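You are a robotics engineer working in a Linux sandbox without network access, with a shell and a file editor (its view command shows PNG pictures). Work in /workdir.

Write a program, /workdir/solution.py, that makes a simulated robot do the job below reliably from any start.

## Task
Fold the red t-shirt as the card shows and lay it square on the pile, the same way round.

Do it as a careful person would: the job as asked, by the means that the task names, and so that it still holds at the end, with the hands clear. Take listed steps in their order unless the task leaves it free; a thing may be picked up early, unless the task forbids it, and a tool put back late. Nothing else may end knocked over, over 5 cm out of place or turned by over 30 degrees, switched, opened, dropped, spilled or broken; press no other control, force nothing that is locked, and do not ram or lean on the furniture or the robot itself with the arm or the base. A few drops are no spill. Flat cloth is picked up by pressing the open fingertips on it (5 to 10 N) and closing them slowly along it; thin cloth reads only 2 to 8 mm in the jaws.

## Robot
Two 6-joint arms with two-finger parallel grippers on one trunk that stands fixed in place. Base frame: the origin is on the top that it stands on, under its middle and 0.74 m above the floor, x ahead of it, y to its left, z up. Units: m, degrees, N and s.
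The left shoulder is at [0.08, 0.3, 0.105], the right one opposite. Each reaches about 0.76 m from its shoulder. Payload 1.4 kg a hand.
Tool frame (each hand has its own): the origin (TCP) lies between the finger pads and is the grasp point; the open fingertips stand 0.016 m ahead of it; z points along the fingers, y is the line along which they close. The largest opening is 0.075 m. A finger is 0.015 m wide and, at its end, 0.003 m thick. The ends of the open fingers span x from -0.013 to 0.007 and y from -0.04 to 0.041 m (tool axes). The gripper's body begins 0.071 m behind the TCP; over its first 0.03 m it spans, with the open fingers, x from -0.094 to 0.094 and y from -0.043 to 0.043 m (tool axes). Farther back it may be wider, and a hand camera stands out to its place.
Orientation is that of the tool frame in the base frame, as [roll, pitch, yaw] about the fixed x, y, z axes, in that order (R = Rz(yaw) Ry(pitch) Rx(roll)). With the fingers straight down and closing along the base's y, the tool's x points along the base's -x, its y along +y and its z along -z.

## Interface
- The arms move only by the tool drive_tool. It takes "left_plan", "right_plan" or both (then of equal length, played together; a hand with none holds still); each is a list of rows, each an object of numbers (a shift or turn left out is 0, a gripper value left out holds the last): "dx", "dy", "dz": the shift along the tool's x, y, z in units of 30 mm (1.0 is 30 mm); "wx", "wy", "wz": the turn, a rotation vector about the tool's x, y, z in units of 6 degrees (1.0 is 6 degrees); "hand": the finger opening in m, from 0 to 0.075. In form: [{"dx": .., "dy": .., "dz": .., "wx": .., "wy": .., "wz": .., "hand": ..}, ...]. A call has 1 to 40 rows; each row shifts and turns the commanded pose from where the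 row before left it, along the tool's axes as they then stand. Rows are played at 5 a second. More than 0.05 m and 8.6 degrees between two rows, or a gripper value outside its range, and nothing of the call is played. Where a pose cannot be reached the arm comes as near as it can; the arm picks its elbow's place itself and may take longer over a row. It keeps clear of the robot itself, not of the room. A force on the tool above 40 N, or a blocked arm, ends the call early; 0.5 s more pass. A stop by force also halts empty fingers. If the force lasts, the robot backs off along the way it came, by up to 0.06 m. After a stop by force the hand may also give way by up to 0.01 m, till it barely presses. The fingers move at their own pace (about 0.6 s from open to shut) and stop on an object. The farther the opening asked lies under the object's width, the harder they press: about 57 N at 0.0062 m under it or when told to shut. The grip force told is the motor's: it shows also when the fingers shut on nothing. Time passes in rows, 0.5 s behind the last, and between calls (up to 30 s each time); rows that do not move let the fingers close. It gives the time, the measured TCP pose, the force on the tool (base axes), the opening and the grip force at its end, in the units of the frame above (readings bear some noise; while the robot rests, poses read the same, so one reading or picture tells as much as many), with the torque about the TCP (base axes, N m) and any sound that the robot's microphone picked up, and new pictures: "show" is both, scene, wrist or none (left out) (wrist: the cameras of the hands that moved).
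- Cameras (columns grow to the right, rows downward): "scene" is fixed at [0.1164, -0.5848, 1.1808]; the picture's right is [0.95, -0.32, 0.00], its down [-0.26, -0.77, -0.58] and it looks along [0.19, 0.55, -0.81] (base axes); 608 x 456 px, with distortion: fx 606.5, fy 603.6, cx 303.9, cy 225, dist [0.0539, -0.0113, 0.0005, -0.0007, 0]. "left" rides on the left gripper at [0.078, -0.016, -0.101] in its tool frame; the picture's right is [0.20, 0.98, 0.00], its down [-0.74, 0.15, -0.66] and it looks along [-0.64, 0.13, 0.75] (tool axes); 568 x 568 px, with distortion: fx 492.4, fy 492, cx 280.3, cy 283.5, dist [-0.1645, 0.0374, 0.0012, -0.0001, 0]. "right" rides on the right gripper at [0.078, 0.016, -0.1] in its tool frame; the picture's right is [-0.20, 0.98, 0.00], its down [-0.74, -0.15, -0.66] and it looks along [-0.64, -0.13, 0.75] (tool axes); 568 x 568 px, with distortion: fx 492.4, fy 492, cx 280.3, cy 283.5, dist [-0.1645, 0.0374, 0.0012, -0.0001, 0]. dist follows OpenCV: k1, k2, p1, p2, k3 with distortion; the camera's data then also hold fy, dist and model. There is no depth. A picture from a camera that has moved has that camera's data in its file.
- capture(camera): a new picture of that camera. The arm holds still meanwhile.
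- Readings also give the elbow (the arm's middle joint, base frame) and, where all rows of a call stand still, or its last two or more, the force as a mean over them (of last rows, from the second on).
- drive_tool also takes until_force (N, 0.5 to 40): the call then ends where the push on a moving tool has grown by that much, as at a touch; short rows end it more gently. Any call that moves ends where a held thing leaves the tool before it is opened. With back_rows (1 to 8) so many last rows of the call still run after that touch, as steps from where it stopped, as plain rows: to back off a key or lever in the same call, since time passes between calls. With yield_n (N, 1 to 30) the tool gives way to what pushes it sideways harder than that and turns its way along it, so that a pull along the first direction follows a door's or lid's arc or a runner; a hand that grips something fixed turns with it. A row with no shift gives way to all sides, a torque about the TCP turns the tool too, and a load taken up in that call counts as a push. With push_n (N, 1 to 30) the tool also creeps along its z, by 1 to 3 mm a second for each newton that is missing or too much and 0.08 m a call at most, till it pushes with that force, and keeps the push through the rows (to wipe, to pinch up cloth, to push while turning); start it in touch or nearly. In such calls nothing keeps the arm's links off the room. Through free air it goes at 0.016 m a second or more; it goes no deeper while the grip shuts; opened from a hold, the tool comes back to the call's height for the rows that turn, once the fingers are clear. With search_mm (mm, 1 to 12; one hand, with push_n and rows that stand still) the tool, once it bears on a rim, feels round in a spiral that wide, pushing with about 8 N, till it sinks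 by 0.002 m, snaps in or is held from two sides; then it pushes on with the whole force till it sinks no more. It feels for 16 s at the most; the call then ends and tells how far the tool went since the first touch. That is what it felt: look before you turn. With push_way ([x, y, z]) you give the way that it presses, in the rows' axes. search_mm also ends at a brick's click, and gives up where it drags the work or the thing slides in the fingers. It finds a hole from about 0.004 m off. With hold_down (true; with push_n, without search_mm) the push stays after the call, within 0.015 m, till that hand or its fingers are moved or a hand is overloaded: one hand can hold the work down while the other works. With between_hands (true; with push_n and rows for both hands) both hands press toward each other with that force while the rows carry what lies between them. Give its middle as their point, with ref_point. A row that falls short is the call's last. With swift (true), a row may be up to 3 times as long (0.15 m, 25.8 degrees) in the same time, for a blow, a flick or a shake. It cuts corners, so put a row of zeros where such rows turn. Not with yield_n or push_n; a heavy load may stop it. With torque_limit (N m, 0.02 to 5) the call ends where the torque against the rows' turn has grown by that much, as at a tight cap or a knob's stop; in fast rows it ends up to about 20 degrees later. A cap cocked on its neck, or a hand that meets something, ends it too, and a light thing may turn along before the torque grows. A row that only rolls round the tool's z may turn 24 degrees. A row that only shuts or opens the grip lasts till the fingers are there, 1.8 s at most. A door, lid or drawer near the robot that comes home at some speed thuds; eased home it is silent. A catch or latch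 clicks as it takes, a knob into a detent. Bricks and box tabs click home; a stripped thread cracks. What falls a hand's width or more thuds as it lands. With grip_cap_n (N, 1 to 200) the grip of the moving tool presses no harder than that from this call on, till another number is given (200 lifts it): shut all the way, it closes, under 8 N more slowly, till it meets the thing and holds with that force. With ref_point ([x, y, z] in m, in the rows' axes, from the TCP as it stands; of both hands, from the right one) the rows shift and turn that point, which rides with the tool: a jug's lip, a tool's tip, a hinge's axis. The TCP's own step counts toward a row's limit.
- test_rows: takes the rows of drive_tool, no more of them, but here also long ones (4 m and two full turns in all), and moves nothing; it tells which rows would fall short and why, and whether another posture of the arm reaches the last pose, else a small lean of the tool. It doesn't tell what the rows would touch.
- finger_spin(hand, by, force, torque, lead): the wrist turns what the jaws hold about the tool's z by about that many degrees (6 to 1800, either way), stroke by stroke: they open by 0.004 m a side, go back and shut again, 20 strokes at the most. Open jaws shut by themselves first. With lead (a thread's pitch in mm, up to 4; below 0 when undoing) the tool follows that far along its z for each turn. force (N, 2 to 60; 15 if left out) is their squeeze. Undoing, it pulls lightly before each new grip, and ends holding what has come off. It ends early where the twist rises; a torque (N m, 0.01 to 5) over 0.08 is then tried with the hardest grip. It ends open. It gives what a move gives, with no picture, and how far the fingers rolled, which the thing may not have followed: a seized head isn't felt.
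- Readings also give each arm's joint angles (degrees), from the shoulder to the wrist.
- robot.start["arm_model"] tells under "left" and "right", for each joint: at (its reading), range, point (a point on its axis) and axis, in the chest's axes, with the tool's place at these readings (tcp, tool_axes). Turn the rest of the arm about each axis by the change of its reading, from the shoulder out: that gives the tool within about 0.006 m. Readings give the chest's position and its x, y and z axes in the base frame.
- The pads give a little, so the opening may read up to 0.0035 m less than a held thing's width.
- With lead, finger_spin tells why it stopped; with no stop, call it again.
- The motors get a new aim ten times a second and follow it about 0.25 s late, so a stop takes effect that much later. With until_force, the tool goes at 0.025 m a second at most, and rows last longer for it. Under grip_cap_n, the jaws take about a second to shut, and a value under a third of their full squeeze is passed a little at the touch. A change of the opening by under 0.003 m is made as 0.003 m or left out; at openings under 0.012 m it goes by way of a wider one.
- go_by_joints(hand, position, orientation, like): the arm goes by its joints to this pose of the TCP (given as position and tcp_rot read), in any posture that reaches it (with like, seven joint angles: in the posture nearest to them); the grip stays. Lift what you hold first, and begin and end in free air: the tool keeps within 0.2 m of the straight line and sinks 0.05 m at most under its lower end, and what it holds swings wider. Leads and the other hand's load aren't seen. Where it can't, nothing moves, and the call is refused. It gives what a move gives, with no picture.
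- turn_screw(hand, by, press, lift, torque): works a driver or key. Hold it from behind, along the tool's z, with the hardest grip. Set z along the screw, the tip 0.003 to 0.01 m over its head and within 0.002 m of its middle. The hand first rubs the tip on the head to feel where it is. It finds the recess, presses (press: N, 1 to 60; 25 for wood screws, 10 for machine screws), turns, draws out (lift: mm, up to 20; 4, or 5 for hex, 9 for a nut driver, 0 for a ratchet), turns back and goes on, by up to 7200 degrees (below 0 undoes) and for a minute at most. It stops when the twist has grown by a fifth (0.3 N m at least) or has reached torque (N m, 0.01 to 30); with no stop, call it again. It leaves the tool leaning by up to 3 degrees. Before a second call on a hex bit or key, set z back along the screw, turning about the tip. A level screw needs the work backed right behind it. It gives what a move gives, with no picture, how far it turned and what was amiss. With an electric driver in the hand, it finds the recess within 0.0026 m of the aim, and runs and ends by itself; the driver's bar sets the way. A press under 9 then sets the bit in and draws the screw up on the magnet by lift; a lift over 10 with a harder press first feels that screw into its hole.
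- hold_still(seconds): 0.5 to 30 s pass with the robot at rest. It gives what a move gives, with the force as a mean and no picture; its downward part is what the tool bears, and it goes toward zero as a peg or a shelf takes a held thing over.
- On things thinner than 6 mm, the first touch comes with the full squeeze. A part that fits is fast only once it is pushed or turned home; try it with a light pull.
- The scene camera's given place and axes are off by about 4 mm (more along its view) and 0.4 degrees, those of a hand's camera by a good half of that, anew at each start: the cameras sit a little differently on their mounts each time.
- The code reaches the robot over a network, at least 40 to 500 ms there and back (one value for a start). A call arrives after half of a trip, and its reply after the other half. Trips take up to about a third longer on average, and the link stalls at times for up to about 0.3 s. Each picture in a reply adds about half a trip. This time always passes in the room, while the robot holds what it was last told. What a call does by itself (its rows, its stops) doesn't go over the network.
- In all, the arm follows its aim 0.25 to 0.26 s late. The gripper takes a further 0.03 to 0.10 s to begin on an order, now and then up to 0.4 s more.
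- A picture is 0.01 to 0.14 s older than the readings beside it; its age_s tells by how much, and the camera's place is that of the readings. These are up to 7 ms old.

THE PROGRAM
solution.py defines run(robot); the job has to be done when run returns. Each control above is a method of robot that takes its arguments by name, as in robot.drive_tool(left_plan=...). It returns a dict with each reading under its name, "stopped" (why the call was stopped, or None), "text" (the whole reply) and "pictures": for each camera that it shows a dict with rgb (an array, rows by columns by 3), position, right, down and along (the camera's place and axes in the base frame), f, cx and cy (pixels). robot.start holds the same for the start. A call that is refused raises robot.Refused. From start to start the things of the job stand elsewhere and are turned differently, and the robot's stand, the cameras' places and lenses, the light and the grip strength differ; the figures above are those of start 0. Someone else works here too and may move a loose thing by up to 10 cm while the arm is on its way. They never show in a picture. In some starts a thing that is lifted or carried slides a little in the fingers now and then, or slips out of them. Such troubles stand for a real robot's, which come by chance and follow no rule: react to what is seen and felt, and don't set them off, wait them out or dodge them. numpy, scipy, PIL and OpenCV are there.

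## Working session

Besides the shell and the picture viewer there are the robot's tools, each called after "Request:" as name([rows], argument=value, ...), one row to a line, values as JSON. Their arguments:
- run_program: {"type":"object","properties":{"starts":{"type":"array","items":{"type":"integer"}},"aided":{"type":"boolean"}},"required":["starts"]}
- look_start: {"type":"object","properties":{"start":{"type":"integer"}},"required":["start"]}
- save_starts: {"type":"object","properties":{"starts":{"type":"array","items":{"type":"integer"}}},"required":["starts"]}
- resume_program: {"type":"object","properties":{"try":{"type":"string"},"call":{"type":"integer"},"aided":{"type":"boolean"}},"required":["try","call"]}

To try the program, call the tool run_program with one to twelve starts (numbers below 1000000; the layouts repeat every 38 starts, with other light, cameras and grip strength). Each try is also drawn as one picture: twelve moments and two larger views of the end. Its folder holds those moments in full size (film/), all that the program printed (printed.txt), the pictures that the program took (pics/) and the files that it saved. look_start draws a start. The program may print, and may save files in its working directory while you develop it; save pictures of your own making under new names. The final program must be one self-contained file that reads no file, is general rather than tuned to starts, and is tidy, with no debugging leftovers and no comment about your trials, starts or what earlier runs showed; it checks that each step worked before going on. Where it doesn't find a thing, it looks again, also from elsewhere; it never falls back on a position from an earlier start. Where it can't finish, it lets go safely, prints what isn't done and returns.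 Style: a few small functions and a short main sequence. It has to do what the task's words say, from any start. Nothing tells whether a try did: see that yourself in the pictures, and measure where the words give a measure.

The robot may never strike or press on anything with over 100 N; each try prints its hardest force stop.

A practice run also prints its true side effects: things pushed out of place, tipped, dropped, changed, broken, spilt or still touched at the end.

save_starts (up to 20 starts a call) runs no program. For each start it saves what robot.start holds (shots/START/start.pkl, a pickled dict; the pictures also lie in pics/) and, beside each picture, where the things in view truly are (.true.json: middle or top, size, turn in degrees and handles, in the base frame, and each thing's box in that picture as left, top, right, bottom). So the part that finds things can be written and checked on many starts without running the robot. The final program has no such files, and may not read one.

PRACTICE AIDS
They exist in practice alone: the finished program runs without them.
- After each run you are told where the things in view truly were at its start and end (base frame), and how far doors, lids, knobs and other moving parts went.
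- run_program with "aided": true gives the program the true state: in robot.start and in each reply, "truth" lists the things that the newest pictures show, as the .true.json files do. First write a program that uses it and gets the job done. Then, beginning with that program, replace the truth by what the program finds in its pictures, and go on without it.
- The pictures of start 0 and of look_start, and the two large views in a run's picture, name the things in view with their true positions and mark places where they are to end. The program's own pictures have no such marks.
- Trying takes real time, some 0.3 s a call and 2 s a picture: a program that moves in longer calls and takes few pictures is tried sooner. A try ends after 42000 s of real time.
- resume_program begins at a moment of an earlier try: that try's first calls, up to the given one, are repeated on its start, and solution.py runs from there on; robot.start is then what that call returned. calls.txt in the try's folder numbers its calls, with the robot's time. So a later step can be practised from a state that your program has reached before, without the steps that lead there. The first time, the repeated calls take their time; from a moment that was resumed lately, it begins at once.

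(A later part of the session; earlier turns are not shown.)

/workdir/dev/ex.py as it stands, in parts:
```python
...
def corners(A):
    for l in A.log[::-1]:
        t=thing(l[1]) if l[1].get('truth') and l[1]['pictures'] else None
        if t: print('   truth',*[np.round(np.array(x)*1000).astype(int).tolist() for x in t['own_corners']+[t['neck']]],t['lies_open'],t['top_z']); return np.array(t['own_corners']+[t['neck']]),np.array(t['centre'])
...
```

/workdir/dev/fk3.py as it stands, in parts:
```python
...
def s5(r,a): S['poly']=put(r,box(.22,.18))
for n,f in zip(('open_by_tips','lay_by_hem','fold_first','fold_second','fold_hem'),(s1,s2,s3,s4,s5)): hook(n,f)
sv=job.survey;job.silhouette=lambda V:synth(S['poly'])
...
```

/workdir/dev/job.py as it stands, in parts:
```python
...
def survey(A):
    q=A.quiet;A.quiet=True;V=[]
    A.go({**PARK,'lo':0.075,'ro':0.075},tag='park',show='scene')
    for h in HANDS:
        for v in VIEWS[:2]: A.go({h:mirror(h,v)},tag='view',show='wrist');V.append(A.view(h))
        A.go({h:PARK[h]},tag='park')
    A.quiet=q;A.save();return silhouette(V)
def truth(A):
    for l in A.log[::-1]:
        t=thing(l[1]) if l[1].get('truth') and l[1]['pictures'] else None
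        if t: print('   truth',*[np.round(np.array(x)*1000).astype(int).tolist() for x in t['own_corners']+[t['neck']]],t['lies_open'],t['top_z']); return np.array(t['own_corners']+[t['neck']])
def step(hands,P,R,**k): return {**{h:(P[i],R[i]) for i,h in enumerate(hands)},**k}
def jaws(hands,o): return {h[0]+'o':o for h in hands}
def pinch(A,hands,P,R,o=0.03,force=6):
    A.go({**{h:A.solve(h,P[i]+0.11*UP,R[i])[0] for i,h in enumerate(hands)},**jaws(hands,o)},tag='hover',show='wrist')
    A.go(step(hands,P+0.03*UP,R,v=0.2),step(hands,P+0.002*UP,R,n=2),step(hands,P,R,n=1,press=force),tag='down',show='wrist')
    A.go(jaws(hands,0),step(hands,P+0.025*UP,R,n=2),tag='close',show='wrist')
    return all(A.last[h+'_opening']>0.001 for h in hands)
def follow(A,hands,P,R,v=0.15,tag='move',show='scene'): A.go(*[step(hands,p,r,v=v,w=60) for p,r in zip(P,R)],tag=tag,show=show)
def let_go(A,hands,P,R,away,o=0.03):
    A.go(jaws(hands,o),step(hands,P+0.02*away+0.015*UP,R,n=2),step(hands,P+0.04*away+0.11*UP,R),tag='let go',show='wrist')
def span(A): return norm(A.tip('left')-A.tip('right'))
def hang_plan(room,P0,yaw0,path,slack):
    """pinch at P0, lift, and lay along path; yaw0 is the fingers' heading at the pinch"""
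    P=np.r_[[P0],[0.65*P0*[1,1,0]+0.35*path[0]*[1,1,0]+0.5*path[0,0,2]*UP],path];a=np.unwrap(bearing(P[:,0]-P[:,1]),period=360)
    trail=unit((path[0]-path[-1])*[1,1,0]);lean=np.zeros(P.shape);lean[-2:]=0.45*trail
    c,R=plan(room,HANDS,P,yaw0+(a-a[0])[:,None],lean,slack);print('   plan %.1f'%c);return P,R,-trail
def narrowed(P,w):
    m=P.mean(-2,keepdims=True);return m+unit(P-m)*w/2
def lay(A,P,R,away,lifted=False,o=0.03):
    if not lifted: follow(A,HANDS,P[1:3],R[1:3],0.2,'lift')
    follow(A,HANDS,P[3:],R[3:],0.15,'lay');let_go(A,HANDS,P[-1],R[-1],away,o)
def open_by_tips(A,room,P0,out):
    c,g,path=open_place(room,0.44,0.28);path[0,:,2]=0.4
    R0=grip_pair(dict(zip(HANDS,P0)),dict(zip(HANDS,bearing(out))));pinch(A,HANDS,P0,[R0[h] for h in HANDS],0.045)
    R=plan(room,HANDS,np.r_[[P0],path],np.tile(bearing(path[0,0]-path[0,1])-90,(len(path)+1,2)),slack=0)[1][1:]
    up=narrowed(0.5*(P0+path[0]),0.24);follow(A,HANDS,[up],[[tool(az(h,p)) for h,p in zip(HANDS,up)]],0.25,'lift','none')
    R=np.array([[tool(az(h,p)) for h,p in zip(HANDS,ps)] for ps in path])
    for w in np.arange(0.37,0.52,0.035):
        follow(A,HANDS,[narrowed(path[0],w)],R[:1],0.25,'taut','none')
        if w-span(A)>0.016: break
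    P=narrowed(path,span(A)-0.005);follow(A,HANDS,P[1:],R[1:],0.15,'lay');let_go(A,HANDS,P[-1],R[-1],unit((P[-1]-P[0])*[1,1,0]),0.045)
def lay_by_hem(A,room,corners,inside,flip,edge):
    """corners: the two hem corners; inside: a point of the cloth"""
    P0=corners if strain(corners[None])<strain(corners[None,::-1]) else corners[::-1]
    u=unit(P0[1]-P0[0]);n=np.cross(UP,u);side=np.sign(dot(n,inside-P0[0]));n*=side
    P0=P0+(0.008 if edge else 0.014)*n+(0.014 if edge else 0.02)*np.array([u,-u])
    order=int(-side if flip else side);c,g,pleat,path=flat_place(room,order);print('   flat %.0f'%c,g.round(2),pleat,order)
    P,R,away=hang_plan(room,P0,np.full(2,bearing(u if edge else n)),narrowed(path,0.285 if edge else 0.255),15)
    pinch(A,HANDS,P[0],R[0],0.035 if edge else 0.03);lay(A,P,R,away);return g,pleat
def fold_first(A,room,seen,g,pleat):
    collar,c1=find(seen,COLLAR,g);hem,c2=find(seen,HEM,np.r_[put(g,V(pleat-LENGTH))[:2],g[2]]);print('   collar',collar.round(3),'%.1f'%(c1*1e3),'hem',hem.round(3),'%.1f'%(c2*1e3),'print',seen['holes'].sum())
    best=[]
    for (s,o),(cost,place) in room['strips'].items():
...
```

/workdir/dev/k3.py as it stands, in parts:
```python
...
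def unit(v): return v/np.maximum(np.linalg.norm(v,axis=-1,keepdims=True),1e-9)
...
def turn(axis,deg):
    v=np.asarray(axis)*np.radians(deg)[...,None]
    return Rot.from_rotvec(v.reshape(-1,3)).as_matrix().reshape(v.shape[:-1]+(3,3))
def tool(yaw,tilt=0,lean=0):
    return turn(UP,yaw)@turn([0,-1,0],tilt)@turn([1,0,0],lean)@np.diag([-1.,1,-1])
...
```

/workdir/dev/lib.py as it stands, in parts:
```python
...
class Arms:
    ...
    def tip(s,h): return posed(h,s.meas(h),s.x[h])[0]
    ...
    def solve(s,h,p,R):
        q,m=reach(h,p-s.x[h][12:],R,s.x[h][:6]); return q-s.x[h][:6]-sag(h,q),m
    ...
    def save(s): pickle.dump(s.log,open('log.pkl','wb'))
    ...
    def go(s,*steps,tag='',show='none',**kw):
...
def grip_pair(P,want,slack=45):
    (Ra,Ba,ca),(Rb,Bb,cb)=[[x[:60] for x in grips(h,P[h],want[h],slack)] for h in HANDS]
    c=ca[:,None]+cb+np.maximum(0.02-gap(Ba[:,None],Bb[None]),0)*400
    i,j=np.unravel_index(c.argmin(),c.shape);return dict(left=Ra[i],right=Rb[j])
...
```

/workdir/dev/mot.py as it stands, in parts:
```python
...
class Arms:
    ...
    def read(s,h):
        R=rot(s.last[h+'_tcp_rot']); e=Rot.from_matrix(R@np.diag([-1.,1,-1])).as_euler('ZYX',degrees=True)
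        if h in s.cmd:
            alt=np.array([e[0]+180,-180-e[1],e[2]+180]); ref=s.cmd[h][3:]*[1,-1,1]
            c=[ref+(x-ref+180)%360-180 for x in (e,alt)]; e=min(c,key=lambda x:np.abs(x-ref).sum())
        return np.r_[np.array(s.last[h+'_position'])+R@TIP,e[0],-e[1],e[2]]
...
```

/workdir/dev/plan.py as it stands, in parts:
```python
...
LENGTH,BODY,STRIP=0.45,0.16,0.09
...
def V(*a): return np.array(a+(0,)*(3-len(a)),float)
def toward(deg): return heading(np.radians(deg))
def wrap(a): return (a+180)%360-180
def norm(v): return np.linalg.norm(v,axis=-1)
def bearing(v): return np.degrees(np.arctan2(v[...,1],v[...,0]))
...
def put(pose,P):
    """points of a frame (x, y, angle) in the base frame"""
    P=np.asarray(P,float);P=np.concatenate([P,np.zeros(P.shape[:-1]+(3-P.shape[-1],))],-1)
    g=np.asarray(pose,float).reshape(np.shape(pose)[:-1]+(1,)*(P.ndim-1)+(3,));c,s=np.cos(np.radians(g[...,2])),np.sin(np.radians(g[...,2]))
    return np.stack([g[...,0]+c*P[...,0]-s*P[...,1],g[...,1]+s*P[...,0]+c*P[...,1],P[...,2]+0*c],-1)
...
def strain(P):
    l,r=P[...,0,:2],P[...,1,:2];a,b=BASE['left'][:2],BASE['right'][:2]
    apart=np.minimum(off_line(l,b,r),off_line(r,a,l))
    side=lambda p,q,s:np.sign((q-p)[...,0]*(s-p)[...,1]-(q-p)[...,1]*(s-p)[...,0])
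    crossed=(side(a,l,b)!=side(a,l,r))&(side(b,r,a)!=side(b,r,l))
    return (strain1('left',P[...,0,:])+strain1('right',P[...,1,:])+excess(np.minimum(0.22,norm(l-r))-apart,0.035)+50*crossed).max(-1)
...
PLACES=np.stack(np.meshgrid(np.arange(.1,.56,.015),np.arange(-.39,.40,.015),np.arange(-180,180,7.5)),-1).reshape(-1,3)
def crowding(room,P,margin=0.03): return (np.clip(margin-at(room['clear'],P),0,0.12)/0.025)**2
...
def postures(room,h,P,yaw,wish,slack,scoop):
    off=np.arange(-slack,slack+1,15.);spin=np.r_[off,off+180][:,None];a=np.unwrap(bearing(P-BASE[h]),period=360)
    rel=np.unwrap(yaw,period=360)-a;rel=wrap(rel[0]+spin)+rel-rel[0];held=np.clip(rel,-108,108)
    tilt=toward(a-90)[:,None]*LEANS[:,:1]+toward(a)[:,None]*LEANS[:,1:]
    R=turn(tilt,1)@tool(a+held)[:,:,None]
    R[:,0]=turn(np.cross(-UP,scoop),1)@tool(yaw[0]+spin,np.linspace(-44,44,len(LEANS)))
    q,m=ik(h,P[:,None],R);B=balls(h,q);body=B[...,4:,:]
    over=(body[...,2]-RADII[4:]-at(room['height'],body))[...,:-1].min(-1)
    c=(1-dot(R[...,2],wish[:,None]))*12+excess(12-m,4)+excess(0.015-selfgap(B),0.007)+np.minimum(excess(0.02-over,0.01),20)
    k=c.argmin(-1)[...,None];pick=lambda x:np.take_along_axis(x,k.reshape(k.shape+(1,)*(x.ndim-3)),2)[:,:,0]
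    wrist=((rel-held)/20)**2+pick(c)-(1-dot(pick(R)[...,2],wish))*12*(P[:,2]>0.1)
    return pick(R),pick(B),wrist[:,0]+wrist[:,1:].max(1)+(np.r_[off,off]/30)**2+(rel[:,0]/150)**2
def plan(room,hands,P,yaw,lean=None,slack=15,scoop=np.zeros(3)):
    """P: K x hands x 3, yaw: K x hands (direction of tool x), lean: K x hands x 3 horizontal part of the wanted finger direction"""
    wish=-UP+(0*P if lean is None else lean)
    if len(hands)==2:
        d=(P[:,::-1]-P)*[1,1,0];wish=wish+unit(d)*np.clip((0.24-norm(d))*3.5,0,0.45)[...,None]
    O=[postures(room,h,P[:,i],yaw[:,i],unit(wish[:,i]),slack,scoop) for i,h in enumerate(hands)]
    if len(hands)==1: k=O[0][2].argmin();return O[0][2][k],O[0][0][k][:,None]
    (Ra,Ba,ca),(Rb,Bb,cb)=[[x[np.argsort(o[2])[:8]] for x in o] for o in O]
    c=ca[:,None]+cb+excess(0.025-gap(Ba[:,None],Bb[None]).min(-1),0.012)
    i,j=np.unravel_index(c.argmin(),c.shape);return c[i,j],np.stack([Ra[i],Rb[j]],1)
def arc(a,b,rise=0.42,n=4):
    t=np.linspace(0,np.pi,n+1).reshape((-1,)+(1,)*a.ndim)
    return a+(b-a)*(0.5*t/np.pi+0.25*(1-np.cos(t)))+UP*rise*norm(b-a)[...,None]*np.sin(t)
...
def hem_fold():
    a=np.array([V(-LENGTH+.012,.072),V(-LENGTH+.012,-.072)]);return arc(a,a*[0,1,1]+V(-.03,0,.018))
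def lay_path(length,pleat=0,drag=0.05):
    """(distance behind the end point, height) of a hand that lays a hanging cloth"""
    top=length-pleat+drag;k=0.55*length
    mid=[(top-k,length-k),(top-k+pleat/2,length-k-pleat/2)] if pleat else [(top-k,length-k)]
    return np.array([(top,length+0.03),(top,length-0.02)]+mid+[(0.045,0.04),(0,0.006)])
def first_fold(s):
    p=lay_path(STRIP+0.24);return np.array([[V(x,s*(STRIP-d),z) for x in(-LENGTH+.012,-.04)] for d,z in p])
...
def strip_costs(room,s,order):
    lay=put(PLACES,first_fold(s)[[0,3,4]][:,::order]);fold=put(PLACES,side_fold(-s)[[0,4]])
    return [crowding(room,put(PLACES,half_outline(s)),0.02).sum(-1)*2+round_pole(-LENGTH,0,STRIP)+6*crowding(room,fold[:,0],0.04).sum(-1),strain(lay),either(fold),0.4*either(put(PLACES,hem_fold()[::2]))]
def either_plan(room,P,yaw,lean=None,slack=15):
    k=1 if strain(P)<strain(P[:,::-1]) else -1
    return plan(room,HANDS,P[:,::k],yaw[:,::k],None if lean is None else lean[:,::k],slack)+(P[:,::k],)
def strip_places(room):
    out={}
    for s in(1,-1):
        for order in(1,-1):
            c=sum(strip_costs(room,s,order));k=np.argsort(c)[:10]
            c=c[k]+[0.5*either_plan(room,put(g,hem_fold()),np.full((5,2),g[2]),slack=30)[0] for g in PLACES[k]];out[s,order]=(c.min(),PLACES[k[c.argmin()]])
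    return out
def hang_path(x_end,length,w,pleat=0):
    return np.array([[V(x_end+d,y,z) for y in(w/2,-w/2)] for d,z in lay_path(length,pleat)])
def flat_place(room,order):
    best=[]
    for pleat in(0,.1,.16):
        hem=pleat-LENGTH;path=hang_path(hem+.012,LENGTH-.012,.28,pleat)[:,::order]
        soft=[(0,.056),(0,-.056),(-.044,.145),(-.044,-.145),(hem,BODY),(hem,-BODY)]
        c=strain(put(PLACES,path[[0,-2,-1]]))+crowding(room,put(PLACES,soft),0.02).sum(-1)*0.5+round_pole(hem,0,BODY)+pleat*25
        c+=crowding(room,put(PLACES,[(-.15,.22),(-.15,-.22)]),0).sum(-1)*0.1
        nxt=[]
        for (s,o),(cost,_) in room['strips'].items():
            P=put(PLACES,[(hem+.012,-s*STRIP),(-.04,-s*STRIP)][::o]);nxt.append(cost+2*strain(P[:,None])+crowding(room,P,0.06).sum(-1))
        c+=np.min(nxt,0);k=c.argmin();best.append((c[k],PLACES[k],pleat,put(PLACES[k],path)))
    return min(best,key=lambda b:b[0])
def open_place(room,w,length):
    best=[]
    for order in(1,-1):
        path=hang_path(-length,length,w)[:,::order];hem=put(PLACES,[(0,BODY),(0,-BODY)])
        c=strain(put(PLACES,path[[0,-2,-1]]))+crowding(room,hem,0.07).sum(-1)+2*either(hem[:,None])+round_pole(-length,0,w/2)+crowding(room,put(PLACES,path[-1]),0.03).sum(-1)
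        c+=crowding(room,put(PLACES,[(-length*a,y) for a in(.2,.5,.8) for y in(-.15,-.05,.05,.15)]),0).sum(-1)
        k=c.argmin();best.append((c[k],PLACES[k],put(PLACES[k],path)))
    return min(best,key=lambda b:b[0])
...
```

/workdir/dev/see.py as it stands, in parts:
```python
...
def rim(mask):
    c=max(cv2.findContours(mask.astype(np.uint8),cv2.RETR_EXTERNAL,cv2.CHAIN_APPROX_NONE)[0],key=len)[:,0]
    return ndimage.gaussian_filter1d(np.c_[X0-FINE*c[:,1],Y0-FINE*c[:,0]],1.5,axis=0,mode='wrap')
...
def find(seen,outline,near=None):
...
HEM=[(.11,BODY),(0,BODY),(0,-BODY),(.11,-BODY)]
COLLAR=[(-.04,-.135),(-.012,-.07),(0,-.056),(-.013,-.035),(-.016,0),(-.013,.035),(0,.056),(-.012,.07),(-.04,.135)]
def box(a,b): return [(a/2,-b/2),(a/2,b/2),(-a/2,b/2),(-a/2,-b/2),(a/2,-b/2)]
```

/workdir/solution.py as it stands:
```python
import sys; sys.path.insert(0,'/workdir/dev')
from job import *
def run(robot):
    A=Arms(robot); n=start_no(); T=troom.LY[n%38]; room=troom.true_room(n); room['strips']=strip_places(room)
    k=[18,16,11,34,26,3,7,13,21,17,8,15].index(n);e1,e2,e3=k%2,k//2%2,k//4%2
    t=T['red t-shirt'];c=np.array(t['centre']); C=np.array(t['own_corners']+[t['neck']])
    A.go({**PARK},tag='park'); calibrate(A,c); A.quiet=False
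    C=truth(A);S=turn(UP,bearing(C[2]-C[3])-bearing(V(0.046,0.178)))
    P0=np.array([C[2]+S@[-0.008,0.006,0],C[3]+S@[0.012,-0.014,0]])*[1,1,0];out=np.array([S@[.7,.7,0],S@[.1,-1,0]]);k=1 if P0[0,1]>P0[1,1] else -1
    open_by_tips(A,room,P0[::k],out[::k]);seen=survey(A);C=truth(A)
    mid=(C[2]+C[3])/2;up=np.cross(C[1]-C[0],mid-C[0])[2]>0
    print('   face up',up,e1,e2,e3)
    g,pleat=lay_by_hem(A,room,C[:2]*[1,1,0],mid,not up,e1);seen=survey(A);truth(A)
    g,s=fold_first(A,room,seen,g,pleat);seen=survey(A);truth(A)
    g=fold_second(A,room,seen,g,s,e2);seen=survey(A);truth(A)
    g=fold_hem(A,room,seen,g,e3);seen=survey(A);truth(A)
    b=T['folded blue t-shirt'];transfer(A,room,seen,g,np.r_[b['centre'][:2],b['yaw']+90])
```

```bash
cd /workdir/dev; python3 - <<'E'
s=open('plan.py').read()
s=s.replace("rel=wrap(rel[0]+spin)+rel-rel[0]","rel=wrap(rel[1]+spin)+rel-rel[1]")
s=s.replace("R[:,0]=turn(np.cross(-UP,scoop),1)@tool(yaw[0]+spin","R[:,1]=turn(np.cross(-UP,scoop),1)@tool(yaw[1]+spin")
s=s.replace("wrist[:,0]+wrist[:,1:].max(1)+(np.r_[off,off]/30)**2+(rel[:,0]/150)**2","wrist[:,1]+np.delete(wrist,1,1).max(1)+(np.r_[off,off]/30)**2+(rel[:,1]/150)**2")
s=s.replace('''    wish=-UP+(0*P if lean is None else lean)
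''','''    way=unit((P[-1]-P[-2])*[1,1,0]);P=np.r_[[P[0]+0.1*UP],P,[P[-1]+0.03*way+0.02*UP,P[-1]+0.03*way+0.1*UP]];yaw=np.r_[yaw[:1],yaw,yaw[-1:],yaw[-1:]]
    wish=-UP+0*P;wish[-4:-1]-=lean*way;wish[:2]+=unit(scoop)*np.tan(np.radians(norm(scoop)))
''').replace("lean=None,slack=15","lean=0.45,slack=15")
s=s.replace("return O[0][2][k],O[0][0][k][:,None]","return O[0][2][k],P,O[0][0][k][:,None]").replace("return c[i,j],np.stack([Ra[i],Rb[j]],1)","return c[i,j],P,np.stack([Ra[i],Rb[j]],1)")
s=s.replace('''def either_plan(room,P,yaw,lean=None,slack=15):
    k=1 if strain(P)<strain(P[:,::-1]) else -1
    return plan(room,HANDS,P[:,::k],yaw[:,::k],None if lean is None else lean[:,::k],slack)+(P[:,::k],)''','''def either_plan(room,P,yaw,lean=0.45,slack=15):
    k=1 if strain(P)<strain(P[:,::-1]) else -1
    return plan(room,HANDS,P[:,::k],np.full(P.shape[:2],yaw),lean,slack)''')
s=s.replace("np.full((5,2),g[2]),slack=30)","g[2],0.3,30)")
s=s.replace('''    for s in(1,-1):
        for order in(1,-1):
            c=sum(strip_costs(room,s,order));k=np.argsort(c)[:10]
            c=c[k]+[0.5*either_plan(room,put(g,hem_fold()),g[2],0.3,30)[0] for g in PLACES[k]];out[s,order]=(c.min(),PLACES[k[c.argmin()]])
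''','''    for s in(1,-1):
        order=-s;c=sum(strip_costs(room,s,order));k=np.argsort(c)[:16]
        c=c[k]+[0.5*either_plan(room,put(g,hem_fold()),g[2],0.3,30)[0] for g in PLACES[k]];out[s,order]=(c.min(),PLACES[k[c.argmin()]])
''')
s=s.replace("def flat_place(room,order):","def flat_place(room):").replace(".28,pleat)[:,::order]",".28,pleat)").replace("for pleat in(0,.1,.16):","for pleat in(0,.1,.14):").replace("+pleat*25","+pleat*40")
s=s.replace("    for order in(1,-1):\n        path=hang_path(-length","    for order in(1,):\n        path=hang_path(-length")
open('plan.py','w').write(s)
s=open('job.py').read()
a=s.index("def pinch");
s=s[:a]+'''def pinch(A,hands,P,R,o=0.03,force=6):
    A.go({**{h:A.solve(h,P[0,i],R[0,i])[0] for i,h in enumerate(hands)},**jaws(hands,o)},tag='hover',show='wrist')
    A.go(step(hands,P[1]+0.03*UP,R[1],v=0.2),step(hands,P[1]+0.002*UP,R[1],n=2),step(hands,P[1],R[1],n=1,press=force),tag='down',show='wrist')
    A.go(jaws(hands,0),step(hands,P[1]+0.025*UP,R[1],n=2),tag='close',show='wrist')
    return all(A.last[h+'_opening']>0.001 for h in hands)
def follow(A,hands,P,R,v=0.15,tag='move',show='scene'): A.go(*[step(hands,p,r,v=v,w=60) for p,r in zip(P,R)],tag=tag,show=show)
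def let_go(A,hands,P,R,o=0.03):
    A.go(jaws(hands,o),step(hands,P[-2],R[-2],v=.1),step(hands,P[-1],R[-1]),tag='let go',show='wrist')
def span(A): return norm(A.tip('left')-A.tip('right'))
def hang_plan(room,P0,yaw0,path,slack):
    """pinch at P0, lift, and lay along path; yaw0 is the fingers' heading at the pinch"""
    P=np.r_[[P0],[0.65*P0*[1,1,0]+0.35*path[0]*[1,1,0]+0.5*path[0,0,2]*UP],path];a=np.unwrap(bearing(P[:,0]-P[:,1]),period=360)
    c,P,R=plan(room,HANDS,P,yaw0+(a-a[0])[:,None],0.45,slack);print('   plan %.1f'%c);return P,R
def narrowed(P,w):
    m=P.mean(-2,keepdims=True);return m+unit(P-m)*w/2
def lay(A,P,R,o=0.03):
    pinch(A,HANDS,P,R,o);follow(A,HANDS,P[2:4],R[2:4],0.2,'lift');print('   lag %.3f'%(norm(P[3,0]-P[3,1])-span(A)))
    follow(A,HANDS,P[4:-2],R[4:-2],0.15,'lay');let_go(A,HANDS,P,R,o)
def open_by_tips(A,room,P0,out):
    c,g,path=open_place(room,0.44,0.28);path[0,:,2]=0.4
    R0=grip_pair(dict(zip(HANDS,P0)),dict(zip(HANDS,bearing(out))));pinch(A,HANDS,np.array([P0+0.1*UP,P0]),np.array([[R0[h] for h in HANDS]]*2),0.045)
    up=narrowed(0.5*(P0+path[0]),0.24);follow(A,HANDS,[up],[[tool(az(h,p)) for h,p in zip(HANDS,up)]],0.25,'lift','none')
    for w in np.arange(0.37,0.52,0.035):
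        P=narrowed(path[0],w);follow(A,HANDS,[P],[[tool(az(h,p)) for h,p in zip(HANDS,P)]],0.25,'taut','none')
        if w-span(A)>0.016: break
    P=narrowed(path,span(A)-0.005);P=np.r_[P,[P[-1]+0.02*UP,P[-1]+0.1*UP]];R=np.array([[tool(az(h,p)) for h,p in zip(HANDS,ps)] for ps in P])
    follow(A,HANDS,P[1:-2],R[1:-2],0.15,'lay');let_go(A,HANDS,P,R,0.045)
def lay_by_hem(A,room,corners,inside,edge):
    """corners: the two hem corners; inside: a point of the cloth"""
    P0=corners if strain(corners[None])<strain(corners[None,::-1]) else corners[::-1]
    u=unit(P0[1]-P0[0]);n=np.cross(UP,u);n*=np.sign(dot(n,inside-P0[0]))
    P0=P0+(0.008 if edge else 0.014)*n+(0.014 if edge else 0.02)*np.array([u,-u])
    c,g,pleat,path=flat_place(room);print('   flat %.0f'%c,g.round(2),pleat)
    lay(A,*hang_plan(room,P0,np.full(2,bearing(u if edge else n)),narrowed(path,0.285 if edge else 0.255),15),0.035 if edge else 0.03);return g,pleat
def turn_over(A,room,hem,collar,sides):
    best=[]
    for (s,o),(cost,place) in room['strips'].items():
        if -s not in sides: continue
        P0=np.array([put(hem,V(.013,-s*STRIP)),put(collar,V(-.036,-s*STRIP))])[::o]
        best.append((cost+2*strain(P0[None])+crowding(room,P0,0.04).sum(),s,o,P0,place))
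    c,s,o,P0,place=min(best,key=lambda b:b[0]);print('   first %.0f'%c,s,o,place.round(2))
    lay(A,*hang_plan(room,P0,np.array([hem[2],collar[2]])[::o],put(place,first_fold(s))[:,::o],15));return place,s
def fold_first(A,room,seen,g,pleat):
    collar,c1=find(seen,COLLAR,g);hem,c2=find(seen,HEM,np.r_[put(g,V(pleat-LENGTH))[:2],g[2]]);print('   collar',collar.round(3),'%.1f'%(c1*1e3),'hem',hem.round(3),'%.1f'%(c2*1e3),'print',seen['holes'].sum())
    return turn_over(A,room,hem,collar,(1,-1))
def extreme(seen,g,direction,zone=lambda p:p[:,0]<1):
    p=(put((0,0,-g[2]),rim(seen['mask'])-g[:2]));p=p[zone(p)];return p[dot(p,V(*direction)).argmax()]
def shifted(g,x,y=0): return np.r_[put(g,V(x,y))[:2],g[2]]
def half_frame(seen,g,s):
    g,c=find(seen,[(-.04,s*STRIP),(-LENGTH,s*STRIP),(-LENGTH,-s*.13)][::s],g)
    hem=extreme(seen,g,(-1,-s));cuff=extreme(seen,g,(.3,-s));print('   half',g.round(3),'%.1f'%(c*1e3),hem.round(3),cuff.round(3),extreme(seen,g,(1,0)).round(3));return g,hem,cuff
def fold_again(A,room,seen,g,s):
    g,hem,cuff=half_frame(seen,g,s);collar,c=find(seen,COLLAR[:-1] if s>0 else COLLAR[1:],g);print('   collar',collar.round(3),'%.1f'%(c*1e3))
    return turn_over(A,room,shifted(g,-LENGTH,hem[1]+s*BODY),collar,(-s,))
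def fold(A,room,P,yaw,slack,o,v=0.12,lean=0.45):
    c,P,R=either_plan(room,P,yaw,lean,slack);print('   plan %.1f'%c)
    pinch(A,HANDS,P,R,o);follow(A,HANDS,P[2:4],R[2:4],v,'raise');follow(A,HANDS,P[4:-2],R[4:-2],v,'fold');let_go(A,HANDS,P,R,o)
def fold_second(A,room,seen,g,s,edge):
    g,hem,cuff=half_frame(seen,g,s)
    a=np.array([hem+V(.014,s*.008),cuff+V(-.015,s*.012)] if edge else [hem+V(.02,s*.012),cuff+V(-.018,s*.02)])
    fold(A,room,put(g,arc(a,a*[1,-1,1]+V(0,-2*s*STRIP,.008))),g[2]+(0 if edge else 90),15,0.035 if edge else 0.03);return g
def fold_hem(A,room,seen,g,edge):
    g,c=find(seen,[(-.04,STRIP),(-LENGTH,STRIP),(-LENGTH,-STRIP),(-.04,-STRIP)],g)
    l,r,top=extreme(seen,g,(-1,1)),extreme(seen,g,(-1,-1)),extreme(seen,g,(1,0));print('   strip',g.round(3),'%.1f'%(c*1e3),l.round(3),r.round(3),top.round(3))
    a=np.array([l+V(.008,-.016),r+V(.008,.016)] if edge else [l+V(.014,-.016),r+V(.014,.016)])
    fold(A,room,put(g,arc(a,a*[0,1,0]+V(top[0]-.035,0,.018))),g[2]+(90 if edge else 0),30,0.035 if edge else 0.03,0.15,0.3);return shifted(g,top[0]-.11)
def swing(h,a,b,n=3):
    t=np.linspace(0,1,n+1)[1:-1];r=lambda p:norm((p-BASE[h])[:2])
    return BASE[h]*[1,1,0]+np.maximum(r(a)+(r(b)-r(a))*t,0.27)[:,None]*toward(az(h,a)+(az(h,b)-az(h,a))*t)+UP*max(a[2],b[2])
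def transfer(A,room,seen,g,pile,tip=10,o=0.06,inset=0.018):
    g,c=find(seen,box(.22,.18),g);print('   packet',g.round(3),'%.1f'%(c*1e3),*[extreme(seen,g,d).round(3)[:2] for d in((1,0),(-1,0),(0,1),(0,-1))])
    h='left' if pile[1]>0 else 'right';best=[]
    for s in(1,-1):
        edge=extreme(seen,g,(0,s),lambda p:np.abs(p[:,0])<0.015)[1]
        up=put(g,[V(0,edge-s*inset,0.002),V(0,s*.05,.1),V(0,0,.24)]);down=put(pile,[V(0,-s*(STRIP-.02-d),z+.055) for d,z in lay_path(0.16,0,0.01)])
        P=np.r_[up,swing(h,up[-1],down[0]),down][:,None];t=wrap(pile[2]-g[2])
        for t in(t,t-360*np.sign(t)):
            best.append(plan(room,[h],P,g[2]+t*np.array([0,0,0,1/3,2/3,1,1,1,1,1])[:,None],0.9,0,tip*toward(g[2]-90*s)))
    c,P,R=min(best,key=lambda b:b[0]);print('   plans',*['%.1f'%b[0] for b in best])
    pinch(A,[h],P,R,o,8);follow(A,[h],P[2:4],R[2:4],.12,'lift');follow(A,[h],P[4:7],R[4:7],.15,'carry');follow(A,[h],P[7:-2],R[7:-2],.1,'lay');let_go(A,[h],P,R,0.04)
    for t in(-20,20):
        p=V(*pile[:2],.3)-0.1*toward(az(h,pile)+3*t);p=BASE[h]*[1,1,0]+max(norm((p-BASE[h])[:2]),.24)*toward(az(h,p))+.3*UP
        A.go({h:A.solve(h,p,tool(az(h,p)+np.sign(t)*90,-20))[0],**jaws([h],.075)},tag='view',show='both')
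    truth(A);A.save()
'''
open('job.py','w').write(s)
s=open('../solution.py').read()
s=s.replace("mid,not up,e1","mid,e1").replace("    g=fold_second","    if up: g,s=fold_again(A,room,seen,g,s);seen=survey(A);truth(A)\n    g=fold_second")
open('../solution.py','w').write(s)
s=open('fk3.py').read().replace("'fold_first'","'turn_over'");open('fk3.py','w').write(s)
E
python3 fk3.py 18 16f 11 34f 26 3f 7 13f 21 17f 8 15f 2>&1 | grep -E "START|plan|SELF|ARMS|LIMIT|UNRE|rror|first|flat" | sed -E 's/e\[[^]]*\] F\[[^]]*\]//g' | awk '{if($1=="START")printf "\n"; printf "%s |",$0}' | tr -s ' ' | cut -c1-900
```

```text
START 18 | F=Fake(n);print('START',a);m.run(F);print('time',F.t) | File "/workdir/dev/plan.py", line 87, in strip_places | c=c[k]+[0.5*either_plan(room,put(g,hem_fold()),g[2],0.3,30)[0] for g in PLACES[k]];out[s,order]=(c.min(),PLACES[k[c.argmin()]]) | File "/workdir/dev/plan.py", line 82, in either_plan | return plan(room,HANDS,P[:,::k],yaw[:,::k],None if lean is None else lean[:,::k],slack)+(P[:,::k],) |IndexError: invalid index to scalar variable. |
```

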